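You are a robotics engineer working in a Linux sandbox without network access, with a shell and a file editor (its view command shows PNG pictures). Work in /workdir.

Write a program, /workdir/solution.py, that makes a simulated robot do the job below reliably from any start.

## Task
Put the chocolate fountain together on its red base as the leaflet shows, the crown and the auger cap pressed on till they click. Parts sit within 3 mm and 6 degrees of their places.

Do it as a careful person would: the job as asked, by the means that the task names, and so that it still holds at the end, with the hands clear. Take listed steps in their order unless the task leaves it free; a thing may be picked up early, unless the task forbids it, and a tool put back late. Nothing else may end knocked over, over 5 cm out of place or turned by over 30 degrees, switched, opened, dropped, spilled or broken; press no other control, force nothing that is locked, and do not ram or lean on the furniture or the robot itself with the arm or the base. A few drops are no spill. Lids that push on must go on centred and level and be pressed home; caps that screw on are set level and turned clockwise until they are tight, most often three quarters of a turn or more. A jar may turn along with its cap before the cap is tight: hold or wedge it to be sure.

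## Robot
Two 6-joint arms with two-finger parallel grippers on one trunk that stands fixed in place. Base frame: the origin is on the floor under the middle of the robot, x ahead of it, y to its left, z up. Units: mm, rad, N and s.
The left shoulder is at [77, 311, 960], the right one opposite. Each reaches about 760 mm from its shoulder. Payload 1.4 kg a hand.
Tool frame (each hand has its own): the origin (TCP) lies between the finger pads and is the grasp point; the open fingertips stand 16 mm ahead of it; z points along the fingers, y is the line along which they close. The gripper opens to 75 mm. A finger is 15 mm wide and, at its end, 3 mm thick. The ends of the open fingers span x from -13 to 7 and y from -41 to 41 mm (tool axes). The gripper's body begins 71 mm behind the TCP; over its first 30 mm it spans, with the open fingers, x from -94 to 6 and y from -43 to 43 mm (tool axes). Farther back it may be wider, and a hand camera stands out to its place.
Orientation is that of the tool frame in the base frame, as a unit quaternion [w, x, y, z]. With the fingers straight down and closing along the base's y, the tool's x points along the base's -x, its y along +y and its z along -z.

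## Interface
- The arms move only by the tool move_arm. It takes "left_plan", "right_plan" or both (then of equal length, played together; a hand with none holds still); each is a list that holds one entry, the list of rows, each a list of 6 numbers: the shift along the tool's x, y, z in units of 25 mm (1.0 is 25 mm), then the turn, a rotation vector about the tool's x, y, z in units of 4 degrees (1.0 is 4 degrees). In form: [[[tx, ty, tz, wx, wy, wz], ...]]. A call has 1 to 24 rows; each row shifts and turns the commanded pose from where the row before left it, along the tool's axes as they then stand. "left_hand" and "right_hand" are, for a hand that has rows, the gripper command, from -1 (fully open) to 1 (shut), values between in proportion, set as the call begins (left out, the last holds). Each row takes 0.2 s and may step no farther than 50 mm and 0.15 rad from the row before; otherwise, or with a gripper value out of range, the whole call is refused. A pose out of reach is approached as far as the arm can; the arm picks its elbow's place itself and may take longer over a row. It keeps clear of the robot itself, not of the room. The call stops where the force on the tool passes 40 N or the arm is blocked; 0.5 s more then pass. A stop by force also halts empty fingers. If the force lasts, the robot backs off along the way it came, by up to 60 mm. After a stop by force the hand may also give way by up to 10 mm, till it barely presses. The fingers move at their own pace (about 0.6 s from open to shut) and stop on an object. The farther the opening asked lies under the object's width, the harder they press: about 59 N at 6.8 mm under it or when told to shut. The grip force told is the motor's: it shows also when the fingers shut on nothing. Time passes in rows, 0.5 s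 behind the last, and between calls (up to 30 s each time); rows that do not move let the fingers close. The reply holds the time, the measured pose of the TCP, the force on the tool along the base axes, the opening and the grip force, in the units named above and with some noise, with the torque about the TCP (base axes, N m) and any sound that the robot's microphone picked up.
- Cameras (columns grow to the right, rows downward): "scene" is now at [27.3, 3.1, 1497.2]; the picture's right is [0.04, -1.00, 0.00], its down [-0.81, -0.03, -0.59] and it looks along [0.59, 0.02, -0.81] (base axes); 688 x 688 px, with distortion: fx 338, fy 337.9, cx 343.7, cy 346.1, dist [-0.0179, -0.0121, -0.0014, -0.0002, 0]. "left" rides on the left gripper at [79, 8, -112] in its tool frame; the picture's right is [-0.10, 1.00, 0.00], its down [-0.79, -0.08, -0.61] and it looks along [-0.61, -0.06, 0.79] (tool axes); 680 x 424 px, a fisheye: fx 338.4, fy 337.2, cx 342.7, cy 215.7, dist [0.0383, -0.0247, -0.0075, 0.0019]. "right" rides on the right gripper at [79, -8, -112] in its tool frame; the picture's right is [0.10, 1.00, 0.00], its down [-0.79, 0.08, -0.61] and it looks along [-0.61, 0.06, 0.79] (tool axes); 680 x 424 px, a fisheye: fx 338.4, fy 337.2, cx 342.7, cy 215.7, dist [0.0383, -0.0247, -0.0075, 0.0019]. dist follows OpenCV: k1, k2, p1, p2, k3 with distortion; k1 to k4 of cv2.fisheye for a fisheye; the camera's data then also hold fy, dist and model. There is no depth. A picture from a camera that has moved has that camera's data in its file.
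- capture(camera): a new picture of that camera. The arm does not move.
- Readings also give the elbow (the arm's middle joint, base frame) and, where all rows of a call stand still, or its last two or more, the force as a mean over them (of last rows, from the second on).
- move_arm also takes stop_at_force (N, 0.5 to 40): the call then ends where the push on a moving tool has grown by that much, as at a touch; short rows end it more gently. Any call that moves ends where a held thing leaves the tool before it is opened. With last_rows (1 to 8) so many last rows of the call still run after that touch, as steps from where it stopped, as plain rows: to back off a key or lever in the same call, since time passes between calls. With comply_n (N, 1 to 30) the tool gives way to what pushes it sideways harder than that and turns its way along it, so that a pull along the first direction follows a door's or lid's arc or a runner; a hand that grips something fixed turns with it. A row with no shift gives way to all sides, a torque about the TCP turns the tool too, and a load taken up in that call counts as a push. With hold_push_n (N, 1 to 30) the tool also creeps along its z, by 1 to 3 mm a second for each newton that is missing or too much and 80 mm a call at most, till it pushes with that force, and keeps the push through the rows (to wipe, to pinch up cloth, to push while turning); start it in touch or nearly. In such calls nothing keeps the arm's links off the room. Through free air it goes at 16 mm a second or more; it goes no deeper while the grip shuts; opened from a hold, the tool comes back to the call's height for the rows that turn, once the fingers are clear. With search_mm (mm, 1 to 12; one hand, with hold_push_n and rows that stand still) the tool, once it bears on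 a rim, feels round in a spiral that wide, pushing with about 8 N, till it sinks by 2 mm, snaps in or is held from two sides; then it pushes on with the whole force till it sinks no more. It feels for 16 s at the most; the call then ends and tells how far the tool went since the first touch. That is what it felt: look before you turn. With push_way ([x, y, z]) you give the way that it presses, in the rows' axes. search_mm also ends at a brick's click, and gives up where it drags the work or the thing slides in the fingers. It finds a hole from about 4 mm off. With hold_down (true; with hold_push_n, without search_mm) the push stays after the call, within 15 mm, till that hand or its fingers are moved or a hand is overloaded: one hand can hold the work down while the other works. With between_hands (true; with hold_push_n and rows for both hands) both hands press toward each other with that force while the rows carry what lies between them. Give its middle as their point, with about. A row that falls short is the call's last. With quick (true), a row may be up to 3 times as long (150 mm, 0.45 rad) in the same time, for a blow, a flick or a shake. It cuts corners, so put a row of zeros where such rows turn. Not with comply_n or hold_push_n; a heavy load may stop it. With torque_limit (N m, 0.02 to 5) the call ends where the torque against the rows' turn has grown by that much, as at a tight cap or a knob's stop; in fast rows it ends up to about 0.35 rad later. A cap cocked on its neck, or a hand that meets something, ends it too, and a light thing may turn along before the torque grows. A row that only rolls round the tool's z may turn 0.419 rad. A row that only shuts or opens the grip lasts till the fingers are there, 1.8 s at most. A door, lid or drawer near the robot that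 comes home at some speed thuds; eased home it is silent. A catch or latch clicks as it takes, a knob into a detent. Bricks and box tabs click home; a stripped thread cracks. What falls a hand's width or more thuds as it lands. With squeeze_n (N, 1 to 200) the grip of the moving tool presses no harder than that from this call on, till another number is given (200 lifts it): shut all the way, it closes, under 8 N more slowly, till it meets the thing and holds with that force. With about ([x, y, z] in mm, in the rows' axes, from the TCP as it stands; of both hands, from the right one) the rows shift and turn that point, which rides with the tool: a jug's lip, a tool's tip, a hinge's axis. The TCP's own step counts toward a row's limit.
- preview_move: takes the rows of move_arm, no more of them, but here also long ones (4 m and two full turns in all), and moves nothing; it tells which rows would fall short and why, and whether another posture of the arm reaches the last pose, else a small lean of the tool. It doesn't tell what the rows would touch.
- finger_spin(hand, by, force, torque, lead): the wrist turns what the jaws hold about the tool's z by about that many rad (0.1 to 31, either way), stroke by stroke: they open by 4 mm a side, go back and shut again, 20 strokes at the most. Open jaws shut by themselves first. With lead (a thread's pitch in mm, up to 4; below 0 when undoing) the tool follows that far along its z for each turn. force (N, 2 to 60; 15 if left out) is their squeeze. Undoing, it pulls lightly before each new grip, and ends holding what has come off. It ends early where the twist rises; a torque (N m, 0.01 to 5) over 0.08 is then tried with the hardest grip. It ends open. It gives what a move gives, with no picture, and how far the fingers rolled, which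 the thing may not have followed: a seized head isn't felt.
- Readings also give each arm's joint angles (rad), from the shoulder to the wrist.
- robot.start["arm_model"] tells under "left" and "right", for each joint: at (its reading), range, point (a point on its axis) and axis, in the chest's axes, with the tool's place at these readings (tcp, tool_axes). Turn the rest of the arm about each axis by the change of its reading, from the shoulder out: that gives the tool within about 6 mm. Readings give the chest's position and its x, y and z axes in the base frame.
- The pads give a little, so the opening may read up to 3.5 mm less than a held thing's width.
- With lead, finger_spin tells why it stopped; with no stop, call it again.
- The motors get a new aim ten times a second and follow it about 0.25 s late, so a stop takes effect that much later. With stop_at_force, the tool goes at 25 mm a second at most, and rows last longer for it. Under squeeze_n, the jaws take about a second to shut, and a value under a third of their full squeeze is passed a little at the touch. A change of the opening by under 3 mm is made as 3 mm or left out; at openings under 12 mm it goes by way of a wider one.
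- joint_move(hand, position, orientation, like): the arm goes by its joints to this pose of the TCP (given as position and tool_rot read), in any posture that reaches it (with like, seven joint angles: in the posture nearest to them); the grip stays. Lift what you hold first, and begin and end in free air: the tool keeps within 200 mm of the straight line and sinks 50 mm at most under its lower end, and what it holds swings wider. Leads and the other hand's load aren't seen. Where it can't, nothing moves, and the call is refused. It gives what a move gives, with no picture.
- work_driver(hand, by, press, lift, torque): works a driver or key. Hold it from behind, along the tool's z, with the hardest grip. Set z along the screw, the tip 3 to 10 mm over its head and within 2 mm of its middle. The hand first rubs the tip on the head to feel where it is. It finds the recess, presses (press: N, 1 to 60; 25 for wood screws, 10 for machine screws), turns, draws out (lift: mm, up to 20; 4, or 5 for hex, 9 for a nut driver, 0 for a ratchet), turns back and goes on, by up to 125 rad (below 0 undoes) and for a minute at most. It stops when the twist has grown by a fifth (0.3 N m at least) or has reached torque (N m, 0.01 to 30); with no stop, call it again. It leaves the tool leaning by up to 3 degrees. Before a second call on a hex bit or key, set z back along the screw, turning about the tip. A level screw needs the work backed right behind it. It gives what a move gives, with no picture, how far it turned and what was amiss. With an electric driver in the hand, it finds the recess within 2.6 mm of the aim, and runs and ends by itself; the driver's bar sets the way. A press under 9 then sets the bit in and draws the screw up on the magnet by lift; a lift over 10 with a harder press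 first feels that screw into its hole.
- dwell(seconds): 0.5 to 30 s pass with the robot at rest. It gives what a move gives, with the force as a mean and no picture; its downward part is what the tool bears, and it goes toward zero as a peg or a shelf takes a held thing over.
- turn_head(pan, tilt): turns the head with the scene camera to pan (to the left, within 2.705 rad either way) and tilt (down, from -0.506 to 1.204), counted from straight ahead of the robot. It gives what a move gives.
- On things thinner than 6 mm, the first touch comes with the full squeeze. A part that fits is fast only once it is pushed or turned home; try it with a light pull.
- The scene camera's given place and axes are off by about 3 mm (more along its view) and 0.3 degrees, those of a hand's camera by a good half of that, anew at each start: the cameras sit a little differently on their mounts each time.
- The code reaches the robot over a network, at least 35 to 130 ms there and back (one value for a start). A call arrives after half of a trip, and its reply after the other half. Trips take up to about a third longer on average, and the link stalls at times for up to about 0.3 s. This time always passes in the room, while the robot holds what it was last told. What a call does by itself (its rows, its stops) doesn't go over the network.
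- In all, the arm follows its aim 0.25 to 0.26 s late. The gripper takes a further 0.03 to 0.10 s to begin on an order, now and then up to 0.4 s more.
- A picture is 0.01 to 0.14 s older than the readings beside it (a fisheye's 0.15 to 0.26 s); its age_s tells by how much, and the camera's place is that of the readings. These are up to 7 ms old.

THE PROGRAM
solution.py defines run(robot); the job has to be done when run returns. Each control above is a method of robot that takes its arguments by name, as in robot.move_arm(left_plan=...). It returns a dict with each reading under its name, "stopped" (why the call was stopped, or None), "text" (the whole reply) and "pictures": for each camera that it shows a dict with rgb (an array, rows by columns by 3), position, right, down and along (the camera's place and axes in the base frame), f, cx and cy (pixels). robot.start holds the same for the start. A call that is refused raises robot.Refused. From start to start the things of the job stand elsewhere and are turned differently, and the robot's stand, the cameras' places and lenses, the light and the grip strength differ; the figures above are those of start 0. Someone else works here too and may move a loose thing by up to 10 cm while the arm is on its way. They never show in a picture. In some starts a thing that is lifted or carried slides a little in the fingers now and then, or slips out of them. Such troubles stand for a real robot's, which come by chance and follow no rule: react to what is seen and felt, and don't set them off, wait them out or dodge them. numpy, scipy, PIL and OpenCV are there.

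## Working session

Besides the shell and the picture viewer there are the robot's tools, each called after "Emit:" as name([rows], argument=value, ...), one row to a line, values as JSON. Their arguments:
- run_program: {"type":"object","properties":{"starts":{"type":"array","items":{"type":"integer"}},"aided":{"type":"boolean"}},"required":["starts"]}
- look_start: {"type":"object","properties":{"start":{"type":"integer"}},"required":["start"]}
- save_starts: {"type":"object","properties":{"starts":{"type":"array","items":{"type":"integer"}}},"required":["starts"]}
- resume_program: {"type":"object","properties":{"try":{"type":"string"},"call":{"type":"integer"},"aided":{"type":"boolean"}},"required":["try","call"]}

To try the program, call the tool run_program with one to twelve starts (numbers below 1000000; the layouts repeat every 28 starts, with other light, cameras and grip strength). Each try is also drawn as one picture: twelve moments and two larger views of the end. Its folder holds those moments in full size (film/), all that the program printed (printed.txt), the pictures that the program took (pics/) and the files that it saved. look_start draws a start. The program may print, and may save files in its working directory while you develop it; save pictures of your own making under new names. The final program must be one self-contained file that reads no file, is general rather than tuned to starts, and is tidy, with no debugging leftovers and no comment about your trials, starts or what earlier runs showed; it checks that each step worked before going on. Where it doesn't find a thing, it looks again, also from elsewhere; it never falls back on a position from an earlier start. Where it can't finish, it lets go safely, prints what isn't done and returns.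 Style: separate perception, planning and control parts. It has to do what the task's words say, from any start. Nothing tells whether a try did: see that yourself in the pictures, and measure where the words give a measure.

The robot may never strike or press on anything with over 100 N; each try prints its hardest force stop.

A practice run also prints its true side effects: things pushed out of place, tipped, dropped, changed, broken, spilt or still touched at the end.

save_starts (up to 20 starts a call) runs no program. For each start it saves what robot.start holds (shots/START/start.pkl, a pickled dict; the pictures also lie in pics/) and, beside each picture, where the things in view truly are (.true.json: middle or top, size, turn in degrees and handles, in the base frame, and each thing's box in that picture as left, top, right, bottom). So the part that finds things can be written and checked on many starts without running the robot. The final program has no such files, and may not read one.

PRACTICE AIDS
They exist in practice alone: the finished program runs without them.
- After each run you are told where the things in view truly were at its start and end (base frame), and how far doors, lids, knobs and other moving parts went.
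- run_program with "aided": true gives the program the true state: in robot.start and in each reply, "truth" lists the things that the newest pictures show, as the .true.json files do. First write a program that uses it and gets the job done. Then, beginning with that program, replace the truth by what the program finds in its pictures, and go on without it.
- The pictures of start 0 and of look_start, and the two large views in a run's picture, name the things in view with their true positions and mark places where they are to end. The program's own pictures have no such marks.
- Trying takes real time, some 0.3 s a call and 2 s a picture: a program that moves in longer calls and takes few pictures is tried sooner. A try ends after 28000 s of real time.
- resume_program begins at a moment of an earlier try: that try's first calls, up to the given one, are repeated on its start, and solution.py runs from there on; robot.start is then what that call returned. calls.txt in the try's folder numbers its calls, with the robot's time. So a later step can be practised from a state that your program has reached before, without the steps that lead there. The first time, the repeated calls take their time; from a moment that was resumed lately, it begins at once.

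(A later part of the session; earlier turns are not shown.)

```bash
cd /workdir; cat src/2_perception.py
```

```text
# ============================================================== Perception

class View:
    """A picture, its lens and its edges."""

    DIRECTIONS = 12

    def __init__(self, camera, picture):
        self.camera = camera
        axes = np.transpose([picture["right"], picture["down"], picture["along"]])
        self.given = frame(picture["position"], Rotation.from_matrix(axes).as_matrix())
        self.focal = np.array([picture["f"], picture["fy"]])
        self.centre = np.array([picture["cx"], picture["cy"]])
        self.dist, self.fisheye = picture["dist"], picture["model"] == "fisheye"
        self.rgb = picture["rgb"].astype(np.float32)
        self.size = np.array(self.rgb.shape[1::-1])
        self.smooth = cv2.GaussianBlur(self.rgb, (0, 0), 0.6)
        self.edge_maps = {}

    def pixels(self, points):
        """Where points that are given in the camera's axes show."""
        k, (x, y, z) = self.dist, np.moveaxis(points, -1, 0)
        if self.fisheye:
            r = np.hypot(x, y) + 1e-9
            t = np.arctan2(r, z)
            gain = t * np.polyval([k[3], k[2], k[1], k[0], 1], t * t) / r
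            return np.stack([x * gain, y * gain], -1) * self.focal + self.centre
        x, y = x / np.maximum(z, 1), y / np.maximum(z, 1)
        r2 = np.minimum(x * x + y * y, 3)
        gain = 1 + r2 * (k[0] + r2 * (k[1] + r2 * k[4]))
        return np.stack([x * gain + 2 * k[2] * x * y + k[3] * (r2 + 2 * x * x),
                         y * gain + k[2] * (r2 + 2 * y * y) + 2 * k[3] * x * y], -1) * self.focal + self.centre

    def shows(self, points):
        pixels = self.pixels(points)
        inside = np.all((pixels > 4) & (pixels < self.size - 5), -1)
        return inside & (angle_between(points, UP) < 58 * DEG)

    def normals(self, points, tangents):
        along = unit(self.pixels(points + 0.1 * tangents) - self.pixels(points))
        return along[:, ::-1] * [-1, 1]

    def edge_map(self, slack):
        """For each direction, how much each pixel looks like an edge, give or take slack pixels."""
        if slack not in self.edge_maps:
            if slack:
                disc = cv2.getStructuringElement(cv2.MORPH_ELLIPSE, (2 * slack + 1,) * 2)
                maps = [cv2.GaussianBlur(cv2.dilate(m, disc), (0, 0), 0.6 * slack) for m in self.edge_map(0)]
            else:
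                image = cv2.GaussianBlur(22 * np.sqrt(self.rgb + 8), (0, 0), 0.9)
                gx, gy = (cv2.Sobel(image, cv2.CV_32F, *d, scale=1 / 8) for d in ((1, 0), (0, 1)))
                xx, xy, yy = (cv2.transform(m, np.full((1, 3), 1 / 3)) for m in (gx * gx, gx * gy, gy * gy))
                power = xx + yy + 1e-6
                clear = np.sqrt(power) / (np.sqrt(power) + 4)
                maps = []
                for a in np.arange(self.DIRECTIONS) * np.pi / self.DIRECTIONS:
                    c, s = np.float32(np.cos(a)), np.float32(np.sin(a))
                    share = (c * c * xx + 2 * c * s * xy + s * s * yy) / power
                    maps.append(clear * (np.square(np.square(share)) - 0.27))
            self.edge_maps[slack] = np.array(maps)
        return self.edge_maps[slack]

    def edginess(self, pixels, normals, slack=0):
        """The edge map's value for line points; pixels may hold many placings of the same points."""
        direction = np.rint(np.arctan2(normals[:, 1], normals[:, 0]) / np.pi * self.DIRECTIONS).astype(int)
        u, v = (np.clip(pixels[..., i] + 0.5, 0, self.size[i] - 1).astype(np.int32) for i in (0, 1))
        return self.edge_map(slack)[direction % self.DIRECTIONS, v, u]

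    def nearest_edges(self, pixels, normals, reach):
        """How far along its normal each line point has an edge, its strength, and whether it runs along the line."""
        joined = (np.linalg.norm(np.diff(pixels, axis=0), axis=1) < 5) & (np.sum(normals[1:] * normals[:-1], 1) > 0.85)
        index = np.arange(len(pixels))
        before, after = index - np.r_[False, joined], index + np.r_[joined, False]

        def along_lines(values):
            for _ in range(2):
                values = (values[before] + values + values[after]) / 3
            return values

        step = 0.5
        offsets = np.arange(-reach - 1, reach + 1.01, step)
        tangents, profile = normals[:, ::-1] * [-1, 1], 0
        for aside in (-0.8, 0.8):
            grid = (pixels + aside * tangents)[:, None] + offsets[:, None] * normals[:, None]
            profile = profile + cv2.remap(self.smooth, grid.astype(np.float32), None, cv2.INTER_CUBIC,
                                          borderMode=cv2.BORDER_REPLICATE) / 2
        slope = np.sqrt(np.mean(along_lines(profile[:, 2:] - profile[:, :-2]) ** 2, 2)) / (2 * step)
        a, b, c = slope[:, :-2], slope[:, 1:-1], slope[:, 2:]
        peak = (b >= a) & (b > c)
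        offsets = offsets[2:-2] + peak * step * 0.5 * (a - c) / np.minimum(a - 2 * b + c, -1e-6)
        best = np.argmax(peak * b / (b + 4) * np.exp(-0.5 * (offsets / (0.6 * reach)) ** 2), 1)
        offsets, strength = offsets[index, best], (b * peak)[index, best]
        parallel = along_lines(self.edginess(pixels + offsets[:, None] * normals, normals)) > 0.05
        return offsets, strength, parallel


class Belief:
    """A Gaussian over named blocks of numbers."""

    def __init__(self):
        self.mean, self.cov, self.blocks = np.zeros(0), np.zeros((0, 0)), {}

    def reset(self, name, sigma, mean=0.0):
        """Makes a block independent of the rest; sigma is a vector or a root of the covariance."""
        root = np.diag(sigma) if np.ndim(sigma) == 1 else sigma
        if name not in self.blocks:
            self.blocks[name] = np.arange(len(root)) + len(self.mean)
            self.mean, self.cov = np.pad(self.mean, (0, len(root))), np.pad(self.cov, (0, len(root)))
        self.fade(self.blocks[name], 0, root @ root.T)
        self.mean[self.blocks[name]] = mean

    def fade(self, index, keep, noise):
        """Scales some of the numbers by keep and adds noise with the given covariance."""
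        scale = np.ones(len(self.mean))
        scale[index] = keep
        self.mean, self.cov = self.mean * scale, self.cov * np.outer(scale, scale)
        self.cov[np.ix_(index, index)] += noise


class ArmState:
    """An arm's readings and a model of how its true pose differs from them.

    The errors are six rows of six: joint offsets, sag under load, play, slack that changes with
    the posture, and the misplacement of the arm's foot and of the camera on the hand."""

    SIGMA = np.array([np.array([1, 1, 1, 3.5, 1.5, 3.5]) * DEG,
                      np.array([0, 0.03, 0.08, 0.3, 0.7, 0]) * DEG,
                      np.array([0.08, 0.03, 0.03, 0.04, 0.05, 0.05]) * DEG,
                      np.array([0.05, 0.05, 0.05, 0.08, 0.08, 0.08]) * DEG,
                      [12, 12, 12, 0.3 * DEG, 0.8 * DEG, 0.3 * DEG],
                      [1.1, 1.1, 2.2, 0.25 * DEG, 0.25 * DEG, 0.25 * DEG]])
    USUAL = np.array([[0] * 6, [0, 0.04, 0, 0.4, 0.5, 0], [0.12, 0.01, 0.01, 0.02, 0.05, 0.05],
                      [0] * 6, [0] * 6, [0] * 6]) * DEG
    PLAY = 0.12 * DEG

    def __init__(self, side, start, belief):
        self.side, self.belief = side, belief
        self.kinematics = Kinematics(start["arm_model"][side], start["chest position"])
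        self.mount = inverse(self.kinematics.rest) @ View(side, start["pictures"][side]).given
        belief.reset(side, self.SIGMA.ravel(), self.USUAL.ravel())
        self.block = belief.blocks[side]
        self.q, self.lag = self.kinematics.at, np.zeros(6)
        self.push = 0.0     # with which the tool bears down on something, in N
        self.read(start)

    def read(self, reply):
        w, x, y, z = reply[self.side + "_tool_rot"]
        self.gap = reply[self.side + "_finger_gap"]
        self.force = np.array(reply[self.side + "_force"])
        self.move_to(frame(reply[self.side + "_position"], Rotation.from_quat([x, y, z, w]).as_matrix()))

    def move_to(self, reading):
        q = self.kinematics.joints(reading)
        q = q if np.all(np.isfinite(q)) else self.q
        travel = q - self.q
        keep = np.exp(-np.abs(travel) / 0.2 - np.linalg.norm(travel) / 1.0)
        self.belief.fade(self.block[18:24], keep, np.diag((1 - keep ** 2) * self.SIGMA[3] ** 2))
        self.reading, self.q, self.lag = reading, q, np.clip(self.lag - travel / self.PLAY, -1, 1)
        self.weight, self.levers = self.kinematics.torques(q), self.kinematics.levers(q)
        self.leftover = inverse(self.kinematics.tool(q)) @ reading

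    @property
    def load(self):
        return self.weight + self.push * self.levers

    def errors(self, mean):
        """The joints' errors, and the frame by which the whole arm is misplaced."""
        offset, sag, play, slack, stand, _ = mean[self.block].reshape(6, 6)
        foot = frame(self.kinematics.foot)
        return offset + sag * self.load + play * self.lag + slack, foot @ nudge(stand) @ inverse(foot)

    def tool(self, mean):
        """The true pose of the tool, and how it twists with each number of the belief."""
        bent, stand = self.errors(mean)
        points, axes = self.kinematics.skeleton(self.q + bent)
        screws = adjoint(stand) @ np.vstack([np.cross(points, axes).T, axes.T])
        jacobian = np.zeros((6, len(mean)))
        jacobian[:, self.block[:30]] = np.hstack([screws, screws * self.load, screws * self.lag, screws,
                                                  adjoint(frame(self.kinematics.foot))])
        return stand @ self.kinematics.tool(self.q + bent) @ self.leftover, jacobian

    def camera(self, mean):
        pose, jacobian = self.tool(mean)
        pose = pose @ self.mount @ nudge(mean[self.block[30:]])
        jacobian[:, self.block[30:]] = adjoint(pose)
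        return pose, jacobian

    def joints_for(self, pose):
        """What the joints read when the tool truly has the pose (or each of a stack of poses)."""
        bent, stand = self.errors(self.belief.mean)
        return self.kinematics.joints(inverse(stand) @ pose @ inverse(self.leftover)) - bent

    def true_tool(self, q):
        bent, stand = self.errors(self.belief.mean)
        return stand @ self.kinematics.tool(q + bent) @ self.leftover


def spread(aside, height, lean):
    return np.array([aside, aside, height, lean * DEG, lean * DEG, 0])


# How unsure a part's pose is when it has just been found or let go, and how much it may
# shift from one look to the next.
ON_TABLE, ON_PEG, SETTLING = spread(4, 0.3, 0.1), spread(0.6, 0.5, 1), spread(1, 1.5, 1.2)
ASKEW, MOVED = spread(3, 8, 4), spread(45, 0, 0)
HELD_CREEP, STACK_CREEP, WOBBLE = spread(0.1, 0.15, 0.15), spread(0.08, 0.03, 0.08), spread(0.2, 0.1, 0.4)
IN_FINGERS = np.array([1.8, 0.5, 1.8, 0.7 * DEG, 3 * DEG, 0.7 * DEG])


@dataclass(eq=False)
class Part:
    """A thing with a known shape that rests in the room, on another part or in a hand."""
    kind: str
    nominal: np.ndarray = None
    parent: object = None

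    @property
    def shape(self):
        return SHAPES[self.kind]


@dataclass
class Fit:
    """How well a part's lines lie on a picture's edges, and how unlikely that place was."""
    points: int
    quality: float
    surprise: float

    @property
    def good(self):
        return self.quality > 0.45 + 0.6 / np.sqrt(self.points) and self.surprise < 30


def good_share(fits):
    """How many of the lines in sight belong to good fits."""
    fits = [fit for fit in fits if fit]
    return sum(fit.points for fit in fits if fit.good) / max(1, sum(fit.points for fit in fits))


class World:
    """What is known of the arms, the cameras and the parts."""

    SPACING = 3.0
    FEWEST = 14

    def __init__(self, start):
        self.belief, self.parts, self.missed = Belief(), [], []
        self.belief.reset("scene", [3, 3, 10, 0.4 * DEG, 0.4 * DEG, 0.4 * DEG])
        self.belief.reset("misfit", np.zeros(6))
        self.arms = {side: ArmState(side, start, self.belief) for side in SIDES}
        self.random = np.random.default_rng(0)

    def read(self, reply):
        for arm in self.arms.values():
            arm.read(reply)

    def read_view(self, view):
        """A hand's picture tells where its arm has come to rest."""
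        if view.camera in self.arms:
            arm = self.arms[view.camera]
            arm.move_to(view.given @ inverse(arm.mount))

    def put(self, part, pose, sigma, parent=None):
        """From now on the part is taken to rest on parent, at about this pose."""
        if part not in self.parts:
            self.parts.append(part)
        part.parent, part.nominal = parent, inverse(self.pose(parent)) @ pose
        self.belief.reset(part, sigma)

    def forget(self, part):
        """The part's place is no longer known, nor that of what rests on it."""
        for other in self.carried(part):
            self.forget(other)
        self.parts.remove(part)

    def miss(self, part):
        """A close look has not shown the part where it was taken to be."""
        self.missed.append((part.kind, self.pose(part)[:3, 3]))
        self.forget(part)

    def misses(self, kind, spot):
        return sum(kind == other and np.linalg.norm(spot - place) < 12 for other, place in self.missed)

    def carried(self, carrier):
        return [part for part in self.parts if part.parent is carrier]

    def take(self, part, arm, doubt=1, slide=0):
        """From now on the part is taken to be centred between the arm's fingers, and lower by slide."""
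        held = inverse(self.pose(arm)) @ self.pose(part) @ frame(-UP * slide)
        held = frame(held[:3, 3] * [1, 0, 1], aligning(held[:3, 2], unit(held[:3, 2] * [1, 0, 1])) @ held[:3, :3])
        self.put(part, self.pose(arm) @ held, adjoint(inverse(held)) * IN_FINGERS * doubt, arm)

    @contextlib.contextmanager
    def supposing(self, part):
        """Whatever is learnt within is dropped again."""
        saved = self.belief.mean.copy(), self.belief.cov.copy(), part.nominal
        yield
        self.belief.mean, self.belief.cov, part.nominal = saved

    def loosen(self, part, sigma):
        self.belief.fade(self.belief.blocks[part], 1, np.diag(sigma ** 2))

    def room(self, spots):
        """How far each spot on the table is from the nearest part that stands on it."""
        return np.min([np.linalg.norm(self.pose(part)[:2, 3] - spots[..., :2], axis=-1) - part.shape.radius
                       for part in self.carried(None)] + [np.full(spots.shape[:-1], np.inf)], 0)

    def locate(self, thing, mean):
        """The pose of a part, a tool or a view's camera, with its jacobian."""
        if thing is None:
            return np.eye(4), np.zeros((6, len(mean)))
        if isinstance(thing, ArmState):
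            return thing.tool(mean)
        if isinstance(thing, Part):
            pose, jacobian = self.locate(thing.parent, mean)
            block = self.belief.blocks[thing]
            pose = pose @ thing.nominal @ nudge(mean[block])
            jacobian[:, block] = adjoint(pose)
            return pose, jacobian
        if thing.camera in self.arms:
            return self.arms[thing.camera].camera(mean)
        block, place = self.belief.blocks["scene"], frame(thing.given[:3, 3])
        jacobian = np.zeros((6, len(mean)))
        jacobian[:, block] = adjoint(place)
        return place @ nudge(mean[block]) @ inverse(place) @ thing.given, jacobian

    def pose(self, thing):
        return self.locate(thing, self.belief.mean)[0]

    def held(self, part):
        """A part's pose in the frame of what carries it."""
        return part.nominal @ nudge(self.belief.mean[self.belief.blocks[part]])

    def hider(self, eye):
        """A function that tells which points the parts and the arms hide from the eye."""
        bodies = [(part.shape, inverse(self.pose(part))) for part in self.parts]
        hulls, balls = [ConvexHull(box(*PLATE.T)).equations], []
        for arm in self.arms.values():
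            tool = self.pose(arm)
            for piece in hand_pieces(arm.gap):
                planes = ConvexHull(apply(tool, piece)).equations - [0, 0, 0, 1.5]
                if np.max(planes @ np.r_[eye, 1]) > 0:
                    hulls.append(planes)
            balls += zip(*link_balls(arm.kinematics, arm.q))

        def hidden(points):
            rays = points - eye
            result = np.zeros(len(points), bool)

            def passes(centre, radius):
                share = np.clip(rays @ (centre - eye) / np.sum(rays * rays, 1), 0, 1)
                return np.linalg.norm(eye + share[:, None] * rays - centre, axis=1) < radius

            for centre, radius in balls:
                result |= passes(centre, radius)
            for shape, back in bodies:
                middle = apply(inverse(back), [UP * shape.height / 2])[0]
                near = ~result & passes(middle, np.hypot(shape.radius, shape.height / 2))
                if near.any():
                    result[near] = shape.hides(apply(back, points[near]), apply(back, [eye])[0])
            for planes in hulls:
                a, b = points @ planes[:, :3].T + planes[:, 3], planes @ np.r_[eye, 1]
                share = a / np.where(a == b, 1e-9, a - b)
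                result |= np.where(a > b, share, 0).max(1).clip(0) < np.where(a < b, share, 1).min(1).clip(None, 1)
            return result

        return hidden

    def lines(self, view, part, hidden):
        """The points of the part's lines that the view should show, and their directions."""
        pose = self.pose(part)
        seen = inverse(self.pose(view)) @ pose
        eye = inverse(seen)[:3, 3]
        points, tangents = part.shape.outline(eye, self.SPACING * np.linalg.norm(eye) / view.focal[0])
        keep = view.shows(apply(seen, points))
        keep[keep] = ~hidden(apply(pose, points[keep]))
        return points[keep], tangents[keep]

    def project(self, view, part, points, tangents, mean):
        """Pixels and normals of line points, how they move with the part's twist, and that twist's jacobian."""
        (camera, camera_jacobian), (pose, jacobian) = self.locate(view, mean), self.locate(part, mean)
        misfit = self.belief.blocks["misfit"]
        jacobian = adjoint(inverse(pose)) @ (jacobian - camera_jacobian)
        jacobian[:, misfit] = np.eye(6)
        seen = inverse(camera) @ pose @ nudge(mean[misfit])
        spots = apply(seen, points)
        pixels = view.pixels(spots)
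        shift = np.stack([view.pixels(spots + 0.01 * axis) - pixels for axis in seen[:3, :3].T], -1) / 0.01
        motion = np.concatenate([shift, np.cross(points[:, None], shift)], -1)
        return pixels, view.normals(spots, tangents @ seen[:3, :3].T), motion, jacobian

    def search(self, view, pixels, normals, motion):
        """The likeliest placing of the lines on the edges, in units of the columns of motion."""
        pick = slice(None, None, 1 + len(pixels) // 120)
        pixels, normals, motion = pixels[pick], normals[pick], motion[pick]
        _, spread, modes = np.linalg.svd(np.einsum("nik,ni->nk", motion, normals), full_matrices=False)
        spread /= np.sqrt(len(pixels))
        if spread[0] < 0.5:
            return np.zeros(6)
        motion = (motion @ modes.T).reshape(-1, 6).astype(np.float32)
        best, scatter = np.zeros((1, 6)), np.full(6, 1.4)
        for slack in [s for s in (2, 1) if spread[0] > 2 * s] + [0, 0]:
            count = int(np.clip(60 * np.prod(np.maximum(1, spread * scatter / (1 + slack))), 400, 12000))
            noise = self.random.normal(size=(count, 6)) * scatter * (spread > 0.3)
            trials = np.vstack([best, best[np.arange(count) % len(best)] + noise])
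            placed = pixels.astype(np.float32) + (trials.astype(np.float32) @ motion.T).reshape(len(trials), -1, 2)
            score = view.edginess(placed, normals, slack).mean(1) - 0.004 * np.sum(trials ** 2, 1)
            best = trials[np.argsort(-score)[:4 + 12 * slack]]
            scatter = np.minimum(1, (0.5 + 0.6 * slack) / (spread + 1e-9))
        return best[0] @ modes

    def fit(self, view, part, hidden):
        """Fits a part's lines to the view. A good fit goes into the belief; None: it is not in sight."""
        belief = self.belief
        points, tangents = self.lines(view, part, hidden)
        if len(points) < self.FEWEST:
            return None
        eye = (inverse(self.pose(part)) @ self.pose(view))[:3, 3] - points.mean(0)
        pixel, size = np.linalg.norm(eye) / view.focal[0], np.sqrt(points.var(0).sum())
        blurred = np.r_[0.15 * pixel, 0.15 * pixel, 0.25 * pixel * np.linalg.norm(eye) / size, [0.2 * pixel / size] * 3]
        belief.reset("misfit", adjoint(frame(points.mean(0), aligning(UP, unit(eye)))) * blurred)

        pixels, normals, motion, jacobian = self.project(view, part, points, tangents, belief.mean)
        variances, axes = np.linalg.eigh(jacobian @ belief.cov @ jacobian.T)
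        sigmas = np.sqrt(np.maximum(variances, 1e-12))
        pull = axes @ (self.search(view, pixels, normals, motion @ (axes * sigmas)) / sigmas)
        mean = belief.mean + belief.cov @ jacobian.T @ pull
        for reach in (3, 2, 2, 1.5):
            pixels, normals, motion, jacobian = self.project(view, part, points, tangents, mean)
            offsets, strength, parallel = view.nearest_edges(pixels, normals, reach)
            across = np.einsum("nik,ni->nk", motion, normals)
            target = offsets + across @ jacobian @ (mean - belief.mean)
            spread, left = jacobian @ belief.cov @ jacobian.T, offsets
            for _ in range(4):
                weight = strength ** 2 / (strength ** 2 + 9) / (1 + (3.5 * left / reach) ** 2) ** 2
                information = (across.T * weight) @ across
                damping = np.linalg.inv(np.eye(6) + information @ spread)
                pull = damping @ (across.T * weight) @ target
                left = target - across @ spread @ pull
            mean = belief.mean + belief.cov @ jacobian.T @ pull
        on_edge = (np.abs(left) < 0.9) & (strength > 1.2) & parallel
        result = Fit(len(points), np.mean(on_edge) / part.shape.showing, pull @ spread @ pull)
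        if result.good:
            gain = belief.cov @ jacobian.T
            belief.mean, belief.cov = mean, belief.cov - gain @ damping @ information @ gain.T
            belief.cov = (belief.cov + belief.cov.T) / 2
        return result

    def fit_fingers(self, view):
        """Finds how a camera sits on its hand from the outline of the open fingers."""
        fingers = Part("fingers", np.eye(4), self.arms[view.camera])
        self.belief.reset(fingers, np.zeros(6))
        return self.fit(view, fingers, lambda points: np.zeros(len(points), bool))

    def retake(self, part, views):
        """Drops what is known of how a held part sits, but for how far the views show it to have slid."""
        arm = part.parent
        room = part.shape.height + 12 - inverse(self.held(part))[2, 3]

        def merit(slide):
            with self.supposing(part):
                self.take(part, arm, 1.3, slide)
                fits = [fit for view in views if (fit := self.fit(view, part, self.hider(self.pose(view)[:3, 3])))]
            quality = sum(fit.quality * fit.points for fit in fits) / max(1, sum(fit.points for fit in fits))
            return quality - 0.08 * bool(slide)

        self.take(part, arm, 1.3, max(np.arange(-5, max(room, 6), 5), key=merit))

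    def observe(self, view):
        """Fits every part in sight; returns a Fit for each."""
        hidden = self.hider(self.pose(view)[:3, 3])
        counts = {part: len(self.lines(view, part, hidden)[0]) for part in self.parts}
        order = sorted((part for part in self.parts if counts[part] >= self.FEWEST), key=counts.get, reverse=True)
        prior, outcomes = (self.belief.mean, self.belief.cov), []
        for first in order[:3]:
            self.belief.mean, self.belief.cov = prior[0].copy(), prior[1].copy()
            fits = {part: self.fit(view, part, hidden) for part in sorted(order, key=lambda p: p is not first)}
            fits = {part: fit for part, fit in fits.items() if fit}
            support = sum(np.sqrt(fit.points) for fit in fits.values() if fit.good)
            outcomes.append((support, fits, self.belief.mean, self.belief.cov))
            if support >= 0.6 * sum(np.sqrt(fit.points) for fit in fits.values()):
                break
        if not outcomes:
            return {}
        _, fits, self.belief.mean, self.belief.cov = max(outcomes, key=lambda outcome: outcome[0])
        return fits

    def follow(self, view, carrier):
        """Fits a part and all that rests on it anew, as it may have been moved; returns whether they showed."""
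        prior = self.belief.mean.copy(), self.belief.cov.copy()
        group, hidden = [carrier, *self.carried(carrier)], self.hider(self.pose(view)[:3, 3])
        for doubt in (MOVED, MOVED / 5):
            self.loosen(carrier, doubt)
            group.sort(key=lambda part: -len(self.lines(view, part, hidden)[0]))
            if good_share([self.fit(view, part, self.hider(self.pose(view)[:3, 3])) for part in group]) > 0.6:
                return True
        self.belief.mean, self.belief.cov = prior
        return False
```

```bash
cd /workdir; cat src/4_planning.py; cat dev/wrap.py; cat dev/lib.py; cat dev/t_off.py; cat dev/sum.sh
```

```text
# ============================================================== Planning

FINGERTIP = np.array([7.0, 0.0, 16.0])
OPEN = 75.0


@dataclass(frozen=True)
class Step:
    """How a part is gripped and where it belongs."""
    kind: str
    width: float    # of the part where the fingers close on it
    grip: float     # height of the fingertips over the part's foot
    depth: float    # how far they reach past its axis
    tilts: tuple    # of the hand, in degrees, best first
    hover: float    # height of its foot over the table: clear of all that is built,
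    gates: dict     # where it meets each part that it fits closely,
    seat: float     # and at rest
    clicks: bool = False

    @property
    def opening(self):
        return np.clip(self.width + 14, 38, OPEN)

    def dislike(self, tilt):
        """What it costs to grip with another tilt than the best."""
        return 0.5 * np.sqrt(abs(tilt / DEG - self.tilts[0]) / 5)

    def grasp(self, yaw, tilt):
        """The tool's pose in the part's frame; a steep hand takes a tall part higher up."""
        rotation = hand_rotation(yaw, tilt)
        depth = self.depth + np.interp(tilt / DEG, [-30, 0, 45, 75], [-11, -6, 0, 3.5])
        height = self.grip if tilt > 47 * DEG else max(self.grip, SHAPES[self.kind].height - 35)
        height += 10 * max(0, -np.sin(tilt))
        return frame(np.cross(rotation[..., 1], UP) * depth + UP * height - rotation @ FINGERTIP, rotation)


LEAFLET = [
    Step("basin", 43.6, 10, 2, (45, 38, 50), 100, {"base": 70.5}, 58),
    Step("auger", 10, 129, 4, (55, 48, 62, 70), 112, {"base": 83.5}, 72),
    Step("tower", 35, 62, 8, (58, 50, 66, 74), 245, {"auger": 194, "basin": 87.5}, 72),
    Step("large tier", 42.5, 16.5, 1, (54,), 245, {"tower": 192.8}, 105),
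    Step("spacer", 43.6, 3, 2, (48, 43), 245, {"tower": 205.5}, 132.5),
    Step("medium tier", 42.5, 16.5, 1, (50, 45, 54), 245, {"tower": 192.8}, 136),
    Step("spacer", 43.6, 3, 2, (48, 43), 245, {"tower": 205.5}, 163.5),
    Step("small tier", 42.5, 16.5, 1, (50, 45, 54), 245, {"tower": 192.8}, 167.5),
    Step("crown", 56, 15, 1, (50, 45, 54), 245, {"tower": 205.5}, 195.5, clicks=True),
    Step("cap", 21.2, 6, 3, (48, 43), 245, {"auger": 229.5}, 218, clicks=True),
]
STEP_OF = {step.kind: step for step in LEAFLET}


def backed_off(tool, distance):
    return frame(tool[..., :3, 3] - distance * tool[..., :3, 2], tool[..., :3, :3])


def raised(pose, height):
    return frame(pose[..., :3, 3] + UP * height, pose[..., :3, :3])


def heading(tool):
    return np.arctan2(tool[..., 1, 2], tool[..., 0, 2])


def carrying(held, spot, yaw, axis=UP):
    """The tool's pose that puts a held part's foot on a spot, with the part along an axis."""
    level = aligning(held[:3, 2], UP)
    rotation = aligning(UP, axis) @ turn(np.multiply.outer(yaw - heading(level), UP)) @ level
    return frame(spot - rotation @ held[:3, 3], rotation)


@functools.cache
def hand_points(gap):
    """Points all over the hand, in the tool frame."""
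    points = []
    for piece, spacing in zip(hand_pieces(gap), (8, 8, 16, 24, 12, 16)):
        corners = piece[ConvexHull(piece).simplices]
        shares = np.array([(a, b, 12 - a - b) for a in range(13) for b in range(13 - a)]) / 12
        dense = np.vstack([piece, (shares @ corners).reshape(-1, 3)])
        points += [piece, dense[np.unique(dense // spacing, axis=0, return_index=True)[1]]]
    return np.vstack(points)


class Obstacles:
    """What one arm has to keep clear of, now or once some parts have moved to other poses."""

    FAR = 60.0

    def __init__(self, world, clutter, arm, ignore=(), moved=None, other_arm=True):
        self.arm, self.clutter = arm, clutter
        poses = {part: world.pose(part) for part in world.parts if part.parent is not arm} | (moved or {})
        self.bodies = [(part.shape, inverse(pose)) for part, pose in poses.items() if part not in ignore]
        self.load = [apply(world.held(part), part.shape.surface(12))
                     for part in world.carried(arm) if part not in ignore]
        self.hulls, self.balls = [], []
        for other in world.arms.values():
            if other_arm and other is not arm:
                self.hulls += [ConvexHull(apply(world.pose(other), piece)).equations
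                               for piece in hand_pieces(other.gap)]
                self.balls += zip(*link_balls(other.kinematics, other.q))

    def distance(self, points):
        """From each point to the nearest thing on the table, or to the other arm."""
        result = np.full(points.shape[:-1], np.inf) if self.clutter is None else self.clutter.distance(points)
        for shape, back in self.bodies:
            own = points @ back[:3, :3].T + back[:3, 3]
            near = np.abs(own - UP * shape.height / 2).max(-1) < max(shape.radius, shape.height / 2) + 2 * self.FAR
            result[near] = np.minimum(result[near], shape.distance(own[near]))
        for planes in self.hulls:
            result = np.minimum(result, (points @ planes[:, :3].T + planes[:, 3]).max(-1) - 10)
        for centre, radius in self.balls:
            result = np.minimum(result, np.linalg.norm(points - centre, axis=-1) - radius - 10)
        return result

    def clearance(self, q, gap, table=True):
        """The room round the arm, its hand and its load in each posture."""
        hand = apply(self.arm.true_tool(q), np.vstack([hand_points(round(gap))] + self.load))
        centres, radii = link_balls(self.arm.kinematics, q)
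        plate = np.linalg.norm(np.maximum(PLATE[0] - hand, hand - PLATE[1]).clip(0), axis=-1) - 6
        rooms = [self.distance(hand), plate, self.distance(centres) - radii, centres[..., 2] - radii - TABLE]
        if table:
            rooms.append(hand[..., 2] - TABLE)
        return np.minimum(np.concatenate(rooms, -1).min(-1), self.FAR)

    def cost(self, tools, gap, room=25, least=4, table=False):
        """How awkward each row of tool poses is; infinite where it is out of reach or too tight."""
        q = self.arm.joints_for(tools)
        margin = np.nan_to_num(self.arm.kinematics.margin(q), nan=-1).min(-1)
        cost, able = np.full(margin.shape, np.inf), margin > 0
        if able.any():
            clearance = self.clearance(q[able], gap, table).min(-1)
            bend = np.abs(np.cos(q[able][..., 4])).max(-1)
            cost[able] = np.where(clearance < least, np.inf, 6 * (1 - clearance / room).clip(0) ** 2
                                  + 2 * (1 - margin[able] / 0.3).clip(0) ** 2 + bend ** 2)
        return cost


@dataclass
class Transfer:
    """Which hand takes a part and how, and where on the table it sets it down if not on the stack."""
    cost: float
    part: Part
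    step: Step
    side: str
    tilt: float
    yaw: float
    stopover: np.ndarray = None


class Planner:
    """Chooses grips, viewpoints and paths."""

    YAWS = np.arange(-150, 151, 6) * DEG
    STEEP = (36, 20, 0, -18, -30)
    APPROACH = 45
    TIGHT = 4       # the cost from which a grip is worth avoiding

    def __init__(self, world):
        self.world, self.clutter = world, None
        self.tried = []     # the transfers that have been begun

    def obstacles(self, side, **options):
        return Obstacles(self.world, self.clutter, self.world.arms[side], **options)

    @staticmethod
    def parked(side):
        outward = 1 if side == "left" else -1
        return frame([320, 450 * outward, 1010], hand_rotation(-10 * DEG * outward, 22 * DEG))

    def before(self, grasp):
        """Where the hand waits before it goes in for a grasp."""
        return raised(backed_off(grasp, self.APPROACH), 10)

    def lookouts(self, part, step, grasp):
        """Poses, best first, for a look at a part from where the hand cannot meet it, were it moved."""
        before = self.before(grasp)
        top = apply(self.world.pose(part), part.shape.surface(8))[:, 2].max()
        rise = top + 10 - apply(before, hand_points(round(step.opening)))[:, 2].min()
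        return [raised(before, rise), before] if rise > 5 else [before]

    def grasp_costs(self, side, part, step, grasps, moved=None):
        """What it costs to reach for a part with each of some tool poses."""
        beneath = [part.parent, *self.world.carried(part.parent)] if isinstance(part.parent, Part) else []
        return self.obstacles(side, ignore=[part, *beneath], moved=moved).cost(
            np.stack([self.before(grasps), grasps, raised(grasps, self.APPROACH)], 1), step.opening)

    def place_costs(self, side, part, step, stack, held):
        """For each yaw, what it costs to lower a held part on to the stack and to watch that."""
        foot = self.world.pose(stack[0])[:3, 3]
        seated = carrying(held, foot + UP * step.seat, self.YAWS)
        tools = np.stack([raised(seated, step.hover - step.seat + 5), seated, backed_off(seated, 60)], 1)
        own = self.obstacles(side, ignore=[part, *stack], other_arm=False).cost(tools, step.opening)
        views, costs = self.watch_costs(opposite(side), step, foot, ignore=[part], other_arm=False)
        return own + np.minimum((costs + self.parallax_cost(side, self.YAWS[:, None], heading(views))).min(1), 12)

    @staticmethod
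    def parallax_cost(side, yaw, watcher_yaw):
        apart = (yaw - watcher_yaw) * (1 if side == "right" else -1)
        return ((apart - 105 * DEG) / (30 * DEG)) ** 2

    def viewpoints(self, side, target, distances, elevations):
        """Tool poses from which the hand's camera has a target in front of its fingers."""
        distance, elevation, yaw = box(distances, np.multiply(elevations, DEG), self.YAWS[::2]).T
        rotation = hand_rotation(yaw, 62 * DEG - elevation)
        eye = target - distance[:, None] * hand_rotation(yaw, 90 * DEG - elevation)[..., 2]
        return frame(eye - rotation @ self.world.arms[side].mount[:3, 3], rotation), distance, elevation

    def watch_costs(self, side, step, foot, **options):
        target = foot + UP * (np.mean(list(step.gates.values())) + step.seat + step.grip) / 2
        tools, distance, elevation = self.viewpoints(side, target, (250, 290, 340, 400), (12, 20, 28, 36))
        costs = self.obstacles(side, **options).cost(tools[:, None], OPEN, room=45, least=25, table=True)
        return tools, costs + (distance - 250) / 100 + np.abs(elevation - 20 * DEG) / (20 * DEG)

    def watch(self, side, step, foot):
        """Poses, best first, from which a hand can watch the other one at work over a foot."""
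        holder = self.world.arms[opposite(side)]
        tools, costs = self.watch_costs(side, step, foot)
        costs += self.parallax_cost(holder.side, heading(self.world.pose(holder)), heading(tools))
        return ranked(tools, costs)

    def overlook(self, side, target, yaw):
        """Poses, best first, that look down on a target from a safe height, at about a yaw."""
        tools, distance, elevation = self.viewpoints(side, target, (330, 390, 450), (40, 50, 60))
        costs = self.obstacles(side).cost(tools[:, None], OPEN, room=60, least=50, table=True)
        return ranked(tools, costs + (distance - 330) / 100 + ((heading(tools) - yaw) / (30 * DEG)) ** 2)

    def grips(self, part, step, tilts, moved=None):
        """Yields, for each hand and tilt, the best way there is to take a part."""
        for tilt, side in itertools.product(np.multiply(tilts, DEG), SIDES):
            costs = self.grasp_costs(side, part, step, self.world.pose(part) @ step.grasp(self.YAWS, tilt), moved)
            if np.isfinite(costs).any():
                yield Transfer(costs.min(), part, step, side, tilt, self.YAWS[costs.argmin()])

    def transfers(self, part, step, stack):
        """Ways to bring a part to the stack with one grip."""
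        options = list(self.grips(part, step, step.tilts))
        for option in options:
            held = inverse(step.grasp(0, option.tilt))
            option.cost += self.place_costs(option.side, part, step, stack, held).min() + step.dislike(option.tilt)
        return [option for option in options if option.cost < np.inf]

    def handy_spots(self, part, step, stack, moved=None):
        """Free spots on the table, and what it will cost to take a part from each to the stack."""
        spots = box(np.arange(280, 640, 24), np.arange(-400, 401, 24), [TABLE])
        foot = self.world.pose(stack[0])[:3, 3]
        room = np.minimum(self.clutter.free_round(spots), self.world.room(spots))
        room = np.minimum(room, np.linalg.norm(spots - foot, axis=1) - SHAPES["basin"].radius) - part.shape.radius
        order = np.argsort(-np.minimum(room, 45) + 0.03 * np.linalg.norm(spots - [400, 0, TABLE], axis=1))[:40]
        spots, room = spots[order[room[order] > 8]], room[order[room[order] > 8]]
        tilt, costs = step.tilts[0] * DEG, np.full(len(spots), np.inf)
        for side in SIDES if len(spots) else ():
            onward = self.place_costs(side, part, step, stack, inverse(step.grasp(0, tilt))).min()
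            takes = [self.grasp_costs(side, part, step, frame(spot) @ step.grasp(self.YAWS[::2], tilt), moved).min()
                     for spot in spots]
            costs = np.minimum(costs, np.add(takes, onward))
        return spots, costs + 3 * (1 - room / 30).clip(0) ** 2

    def set_down(self, side, part, step, held, spots, costs):
        """The best of the spots for a held part: its cost, and the tool's pose there."""
        best = np.inf, None
        for i in np.argsort(costs):
            if costs[i] >= best[0]:
                break
            tools = carrying(held, spots[i], self.YAWS)
            total = costs[i] + self.grasp_costs(side, part, step, tools)
            if total.min() < best[0]:
                best = total.min(), tools[total.argmin()]
        return best

    def relays(self, part, step, stack, moved=None):
        """Ways to move a part to a spot from which one grip brings it to the stack."""
        options = list(self.grips(part, step, step.tilts[:1] + self.STEEP))
        spots, costs = self.handy_spots(part, step, stack, moved) if options else (None, None)
        for option in options:
            held = inverse(step.grasp(0, option.tilt))
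            cost, tool = self.set_down(option.side, part, step, held, spots, costs)
            option.cost += cost + 2 + step.dislike(option.tilt)
            option.stopover = None if tool is None else (tool @ held)[:3, 3]
        return [option for option in options if option.cost < np.inf]

    def rescues(self, part, step, stack, moved):
        """Ways to get a part out now that will be shut in once other parts have moved."""
        later = np.inf
        for option in self.grips(part, step, step.tilts + self.STEEP, moved):
            later = min(later, option.cost)
            if later < self.TIGHT:
                return []
        if all(option.cost > later - 1 for option in self.grips(part, step, step.tilts[:1] + self.STEEP)):
            return []
        return self.relays(part, step, stack, moved)

    def novel(self, options):
< truncated 4 characters >    """The options, best first; one that was tried in vain counts as worse."""
        def cost(option):
            same = [old for old in self.tried if (old.part, old.side) == (option.part, option.side)]
            return option.cost + sum(0.4 + 1.2 * (old.tilt == option.tilt) for old in same)
        return sorted(options, key=cost)

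    def next_transfers(self, loose, stack, look_ahead):
        """Yields what to carry next, best first: a part that the stack would shut in, or else the next part."""
        steps, base, moved = LEAFLET[len(stack) - 1:], self.world.pose(stack[0]), {}
        known = [(part, step) for part, step in zip(loose, steps) if part in self.world.parts]
        for part, step in known if look_ahead else ():
            if moved:
                yield from self.novel(self.rescues(part, step, stack, moved))
            moved[part] = raised(base, step.seat)
        parts = [part for part, step in known if step.kind == steps[0].kind]
        parts = [part for part in parts if part.parent is stack[0]] or parts
        direct = self.novel(option for part in parts for option in self.transfers(part, steps[0], stack))
        yield from (option for option in direct if option.cost < self.TIGHT + 1)
        relays = [option for part in parts for option in self.relays(part, steps[0], stack)]
        yield from self.novel(relays + [option for option in direct if option.cost >= self.TIGHT + 1])

    def paths(self, side, goal, gap, ignore=()):
        """Yields free paths to a tool pose as lists of postures, the more direct ones first."""
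        arm, obstacles = self.world.arms[side], self.obstacles(side, ignore=ignore)
        ends = np.array([arm.q, arm.joints_for(goal)])
        if not np.isfinite(ends).all():
            return
        tools, end_rooms = arm.true_tool(ends), obstacles.clearance(ends, gap)
        inward = unit((arm.kinematics.foot - tools[:, :3, 3]) * [1, 1, 0])
        routes = [ends]
        for height, pull in itertools.product((840, 900, 960, 1020, 1070), (0, 70, 140, 220, -80)):
            places = np.c_[tools[:, :2, 3], np.maximum(tools[:, 2, 3], height)] + pull * inward
            vias = arm.joints_for(frame(places, tools[:, :3, :3]))
            able = np.nan_to_num(arm.kinematics.margin(vias), nan=-1) > 0
            routes += [np.vstack([ends[:1], vias[used], ends[1:]])
                       for used in ([0], [1], [0, 1]) if able[used].all()]
        candidates = []
        for route in routes:
            q = np.vstack([np.linspace(a, b, 2 + int(np.abs(b - a).max() / 0.035))[1:]
                           for a, b in itertools.pairwise(route)])
            steps = np.diff(np.vstack([tools[:1, :3, 3], arm.true_tool(q)[:, :3, 3]]), axis=0)
            candidates.append((q, np.cumsum(np.linalg.norm(steps, axis=1))))
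        candidates.sort(key=lambda candidate: candidate[1][-1])
        for room in (30, 16, 9):
            for q, run in candidates:
                needed = np.minimum(end_rooms[0] + 0.2 * run, end_rooms[1] + 0.2 * (run[-1] - run)) - 4
                needed = np.minimum(needed, room)
                if all(np.all(obstacles.clearance(q[some], gap) >= needed[some])
                       for some in (slice(0, None, 4), slice(None))):
                    yield q


def opposite(side):
    return SIDES[1 - SIDES.index(side)]


def ranked(poses, costs):
    order = np.argsort(costs)
    return poses[order[np.isfinite(costs[order])]]


# ---- dev only: record and trace
import pickle as _pk, time as _tm, traceback as _tb, os as _os
np.set_printoptions(suppress=True,precision=1,linewidth=220)
_T=[None]; _CNT=[0]
def trace(*a):
    print('[%d]'%_CNT[0],*a,file=_T[0],flush=True)
class _Rec:
    def __init__(s,r):
        s._r=r; s.start=r.start; s.Refused=r.Refused; s.log=[('start',{},{k:v for k,v in r.start.items()})]
    def __getattr__(s,name):
        f=getattr(s._r,name)
        def g(**kw):
            _CNT[0]+=1
            rep=f(**kw); d={k:v for k,v in rep.items() if k!='pictures'}
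            d['pictures']={c:{k:v for k,v in p.items() if k!='rgb'} for c,p in (rep.get('pictures') or {}).items()}
            s.log.append((name,kw,d))
            extra=[l for l in rep['text'].split('\n') if not l.startswith(('left_','right_','time','chest','head','left j','right j','taken','every row'))]
            if extra or rep.get('stopped'): trace('   !!',name,rep.get('stopped'),extra)
            return rep
        return g
def _hook(cls,name,before=None,after=None):
    f=getattr(cls,name,None)
    if f is None: return
    def g(self,*a,**k):
        if before: before(self,*a,**k)
        try: r=f(self,*a,**k)
        except Trouble as e:
            if not getattr(e,'seen',0): trace('TROUBLE in',name,':',e); e.seen=1
            raise
        if after: after(self,r,*a,**k)
        return r
    setattr(cls,name,g)
def _short(k): return {'large tier':'lar','medium tier':'med','small tier':'sml','basin':'bsn','stand':'stn'}.get(k,k[:3])
_FOCUS=set(); _ALL=[True]
def _obs(w,r,view): trace('   see',view.camera[:2],' '.join('%s%s:%.0f%s'%('' if f.good else '!',_short(p.kind),100*f.quality,'/s%.0f'%f.surprise if f.surprise>8 else '') for p,f in r.items() if _ALL[0] or view.camera=='scene' or p.kind in _FOCUS))
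def _v(x,n=1): return ','.join('%.*f'%(n,v) for v in x)
def _lead(h): return (h.state.kinematics.tool(h.state.q+h.lead)-h.state.kinematics.tool(h.state.q))[:3,3]
def _steer(h,r,line,drop):
    seen=inverse(line())@h.world.pose(h.part)
    trace('  steer %.1f h=%.1f off %s ln %s stall %.1f lead %s F %s'%(drop,seen[2,3],_v(seen[:2,3]),_v(seen[:2,2]/DEG),h.stall,_v(_lead(h)),_v(h.state.force,0)))
def _insp(h,r,*a,**kw):
    k=h.world.held(h.part); trace('  held',_v(np.r_[k[:3,3],np.arctan2(-k[0,2],-k[2,2])/DEG]),'gap',h.state.gap,'at',_v(h.world.pose(h.part)[:3,3]))
def _shift(h,r,*a):
    if h.state.push or _PR[0]: trace('  push',h.state.push,'part',_v(h.world.pose(h.part)[:3,3]),'ln',_v(h.world.pose(h.part)[:2,2]/DEG),'lead',_v(_lead(h)),'F',_v(h.state.force))
_PR=[0]
def _focus(*kinds): _FOCUS.clear(); _FOCUS.update(kinds); _ALL[0]=False
def _stack(A,*a,**k):
    W=A.world
    trace('STACK base',_v(W.pose(A.base)[:3,3]),*['| %s %s %.1f'%(_short(p.kind),_v((inverse(W.pose(A.base))@W.pose(p))[:3,3]),angle_between(W.pose(p)[:3,2],UP)/DEG) for p in A.stack[1:][-3:]],'t=%.0f'%(_tm.time()-_T0[0]))
_SNAP={}; _T0=[0]; _LAST={}
def _snap(w,view):
    key=lambda t: t if t is None or isinstance(t,str) else t.side if isinstance(t,ArmState) else id(t)
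    _SNAP.setdefault(view.n,dict(camera=view.camera,mean=w.belief.mean.copy(),cov=w.belief.cov.astype(np.float64),blocks={key(k):v for k,v in w.belief.blocks.items()},
        parts=[(id(p),p.kind,p.nominal.copy(),key(p.parent)) for p in w.parts],arms={s:{k:getattr(a,k) for k in('reading','q','lag','weight','levers','push','leftover','gap','force')} for s,a in w.arms.items()}))
def _review(A,r,*a):
    new=[p for p in A.world.carried(None) if np.linalg.norm(A.world.pose(p)[:3,3]-_LAST.get(p,0))>4]
    _LAST.update({p:A.world.pose(p)[:3,3] for p in new})
    if new: trace('FOUND',*['%s %s'%(_short(p.kind),_v(A.world.pose(p)[:3,3],0)) for p in new])
    _SNAP['review',_CNT[0]]=A.planner.clutter.heights.astype(np.int16)
    class V: n='after%d'%_CNT[0]; camera=''
    _snap(A.world,V); _SNAP[V.n]['taken']=np.packbits(A.planner.clutter.taken)
def install():
    _hook(Eyes,'picture',after=lambda s,r,c:setattr(r,'n',_CNT[0]))
    _hook(World,'observe',before=_snap,after=_obs)
    _hook(Arm,'travel',after=lambda s,r,*a,**k: trace(' travel',s.side,_v(s.pose[:3,3],0),'yaw %.0f tilt %.0f'%(heading(s.pose)/DEG,angle_between(s.pose[:3,2],-UP)/DEG)))
    _hook(Arm,'grip',after=lambda s,r,o: trace(' grip',s.side,o,'gap',s.state.gap,'at',_v(s.pose[:3,3]),'lead',_v(_lead(s))))
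    for n in ('reach','send','park'): _hook(Arm,n)
    _hook(Arm,'shift',after=_shift); _hook(Arm,'press',before=lambda *a:_PR.__setitem__(0,1),after=lambda *a:_PR.__setitem__(0,0))
    _hook(Hand,'steer',after=_steer); _hook(Hand,'inspect',after=_insp); _hook(Hand,'aim_at')
    _hook(Assembly,'review',before=lambda *a,**k:_ALL.__setitem__(0,True),after=_review)
    _hook(Hand,'pick',before=lambda h,t:_focus(t.part.kind) or trace('PICK',t.part.kind,_v(h.world.pose(t.part)[:3,3],0),t.side,'tilt %.0f yaw %.0f cost %.1f'%(t.tilt/DEG,t.yaw/DEG,t.cost),'' if t.stopover is None else 'RELAY to '+_v(t.stopover,0)))
    _hook(Assembly,'mount',before=lambda A,h:_focus(A.step.kind,*A.step.gates) or trace('MOUNT',A.step.kind),after=_stack)
    _hook(Assembly,'set_down',before=lambda *a:trace('SETDOWN')); _hook(Assembly,'advance'); _hook(Assembly,'withdraw',before=lambda A,h:trace('WITHDRAW',h.side,h.state.gap))
    _hook(Assembly,'shows_after_release',after=lambda A,r,p:(r and A.in_place(p)) or trace('NOT SEEN SEATED',r)); _hook(World,'follow',after=lambda w,r,*a:trace('NOT THERE, follow',r))
    _hook(Assembly,'lower',before=lambda *a:trace('LOWER')); _hook(Hand,'thread',after=lambda A,r,*a:trace(' threaded'))
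    _hook(Hand,'sink',after=lambda A,r,*a:trace(' sunk',r))
_run=run
def run(robot):
    _T[0]=open('trace.txt','w'); install(); rec=_Rec(robot); _T0[0]=_tm.time()
    try: (_DEV or _run)(rec)
    except Exception: print(_tb.format_exc()[-300:]); trace(_tb.format_exc())
    finally:
        _pk.dump(rec.log,open('log.pkl','wb')); _pk.dump(_SNAP,open('snap.pkl','wb')); print('wall %.0f cpu %.0f'%(_tm.time()-_T0[0],_tm.process_time()))
_DEV=None
import glob,pickle,time,json,os,sys
for _f in sorted(glob.glob('/workdir/src/[0-8]_*.py')): exec(compile(open(_f).read(),_f,'exec'))
np.set_printoptions(suppress=True,precision=2,linewidth=200)
NAMES={'fountain base':'base','fountain basin':'basin','fountain auger':'auger','fountain tower':'tower','large tier':'large tier','medium tier':'medium tier','small tier':'small tier','tier spacer':'spacer','fountain crown':'crown','auger cap':'cap'}
def truth_parts(things):
    out=[]
    for t in things:
        if t['name'] in NAMES:
            out.append((NAMES[t['name']],np.array([t['centre'][0],t['centre'][1],t['foot_top_z'][0]])))
            if t['name']=='fountain auger': out.append(('stand',np.array([t['centre'][0],t['centre'][1],730.])))
    return out
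def overlay(world,view,fits=None,k=2,dots=True):
    im=cv2.resize((255*(view.rgb[...,::-1]/255.)**0.85).astype(np.uint8),None,fx=k,fy=k,interpolation=cv2.INTER_CUBIC)
    hidden=world.hider(world.pose(view)[:3,3]); labels=[]
    for p in world.parts:
        P,_=world.lines(view,p,hidden)
        if not len(P): continue
        uv=view.pixels(apply(inverse(world.pose(view))@world.pose(p),P)); f=(fits or {}).get(p)
        col=(0,255,255) if f is None else (255,0,255) if f.good else (0,0,255)
        if dots:
            for u in uv: cv2.circle(im,tuple(np.round(((u+.5)*k-.5)*8).astype(int)),5,col,-1,cv2.LINE_AA,3)
        if f: labels.append((uv.mean(0)*k,'%.2f'%f.quality))
    if view.fisheye: im=np.ascontiguousarray(im[::-1,::-1])
    for u,t in labels:
        if view.fisheye: u=np.array(im.shape[1::-1])-u
        cv2.putText(im,t,tuple(u.astype(int)),0,0.45,(255,0,0),1,cv2.LINE_AA)
    return im
def sheet(ims,cols,path):
    h=max(i.shape[0] for i in ims);w=max(i.shape[1] for i in ims)
    ims=[cv2.copyMakeBorder(i,0,h-i.shape[0],0,w-i.shape[1],0) for i in ims]
    while len(ims)%cols: ims.append(np.zeros_like(ims[0]))
    cv2.imwrite(path,np.vstack([np.hstack(ims[i:i+cols]) for i in range(0,len(ims),cols)]))
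_RUNS={}
def rundir(run):
    g=sorted(glob.glob('/workdir/runs/%s*'%run)); return g[0]
def getrun(run):
    if run not in _RUNS:
        d=rundir(run); _RUNS[run]=(d,pickle.load(open(d+'/log.pkl','rb')),pickle.load(open(d+'/snap.pkl','rb')) if os.path.exists(d+'/snap.pkl') else None)
    return _RUNS[run]
def picfile(d,L,n):
    F=sorted((f for f in glob.glob(d+'/pics/*.png') if int(os.path.basename(f).split('_')[0])>0),key=lambda f:int(os.path.basename(f).split('_')[0]))
    return F[sum(1 for e in L[:n] if e[0]=='capture')]
def getview(run,n):
    d,L,_=getrun(run); cam=L[n][1]['camera']; pic=dict(L[n][2]['pictures'][cam]); pic['rgb']=cv2.imread(picfile(d,L,n))[...,::-1]
    return View(cam,pic)
def load(run,n,key=None):
    "world as it was just before the picture of call n was fitted"
    d,L,S=getrun(run); s=S[key or n]; W=World(L[0][2]); parts={i:Part(k,nom) for i,k,nom,_ in s['parts']}
    for i,k,nom,par in s['parts']: parts[i].parent=None if par is None else W.arms[par] if par in SIDES else parts[par]
    W.parts=list(parts.values()); W.belief.mean,W.belief.cov=s['mean'].copy(),s['cov'].copy(); W.belief.blocks={parts.get(k,k):v for k,v in s['blocks'].items()}
    for sd,a in s['arms'].items(): W.arms[sd].__dict__.update(a)
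    v=getview(run,n); W.read_view(v)
    return W,v
def crop_to(W,v,im,kind,k,size):
    p=[p for p in W.parts if p.kind==kind]; p=max(p,key=lambda p:(p.parent is not None,-np.linalg.norm(W.pose(p)[:3,3]-W.pose(v)[:3,3])))
    u=v.pixels(apply(inverse(W.pose(v))@W.pose(p),[[0,0,p.shape.height/2]]))[0]*k
    if v.fisheye: u=np.array(im.shape[1::-1])-u
    return cv2.getRectSubPix(im,size,tuple(map(float,u)))
def reviewed(run,k=0):
    "world, planner and scene view after the k-th review"
    d,L,S=getrun(run); key=sorted(n for n in S if isinstance(n,tuple))[k]
    n=max(n for n in S if isinstance(n,int) and n<=key[1] and S[n]['camera']=='scene')
    if 'after%d'%key[1] in S:
        W,v=load(run,n,'after%d'%key[1]); P=Planner(W); C=Survey(W,v).clutter()
        C.taken=np.unpackbits(S['after%d'%key[1]]['taken'])[:C.taken.size].reshape(C.taken.shape)>0
        P.clutter=Survey(W,v).clutter(C); return W,P,v
    W,v=load(run,n)
    if k==0:
        W=load(run,max(n for n in S if isinstance(n,int) and n<=key[1]))[0]
    W.observe(v); P=Planner(W); P.clutter=Survey(W,v).clutter(); return W,P,v
def clutter_image(W,C):
    h=cv2.applyColorMap(np.clip(C.heights*1.6,0,255).astype(np.uint8),cv2.COLORMAP_TURBO); h[(C.inland>0)]=(60,110,60)
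    h=cv2.resize(h,None,fx=3,fy=3,interpolation=cv2.INTER_NEAREST)
    for p in W.parts:
        q=W.pose(p)[:3,3]; cv2.circle(h,(int((q[1]+620)/2+1),int((q[0]-130)/2+1)),int(p.shape.radius/2),(255,255,255) if p.kind!='cap' else (255,0,255),1)
    return h[::-1,::-1]
import sys,glob,re,numpy as np
for d in sorted(glob.glob('/workdir/runs/%s*'%sys.argv[1])):
    out=[]
    for l in open(d+'/trace.txt'):
        if 'STACK' in l:
            k,p,a=l.split('|')[-1].split()[:3]; p=np.array(p.split(','),float); out.append('%s %4.1f,%4.1f'%(k[:2],p[0],p[1])+('*' if np.hypot(*p[:2])>2 else ' '))
    print(d[-2:],' '.join(out))
#!/bin/bash
# sum.sh run-prefix : the key lines of each try
for d in /workdir/runs/$1*; do echo "== $(basename $d)"; grep -E "TROUBLE|NOT |RELAY|!!|Traceback|Error|sunk False|FOUND" $d/trace.txt | tail -n +2 | grep -v "heard: snap'\]\|FOUND stn [-0-9,]*$\|TROUBLE in send" | sed 's/TROUBLE in/T:/; s/move_arm stopped in//' | awk '!s[substr($0,index($0," "))]++' | cut -c1-${2:-100}; done
```

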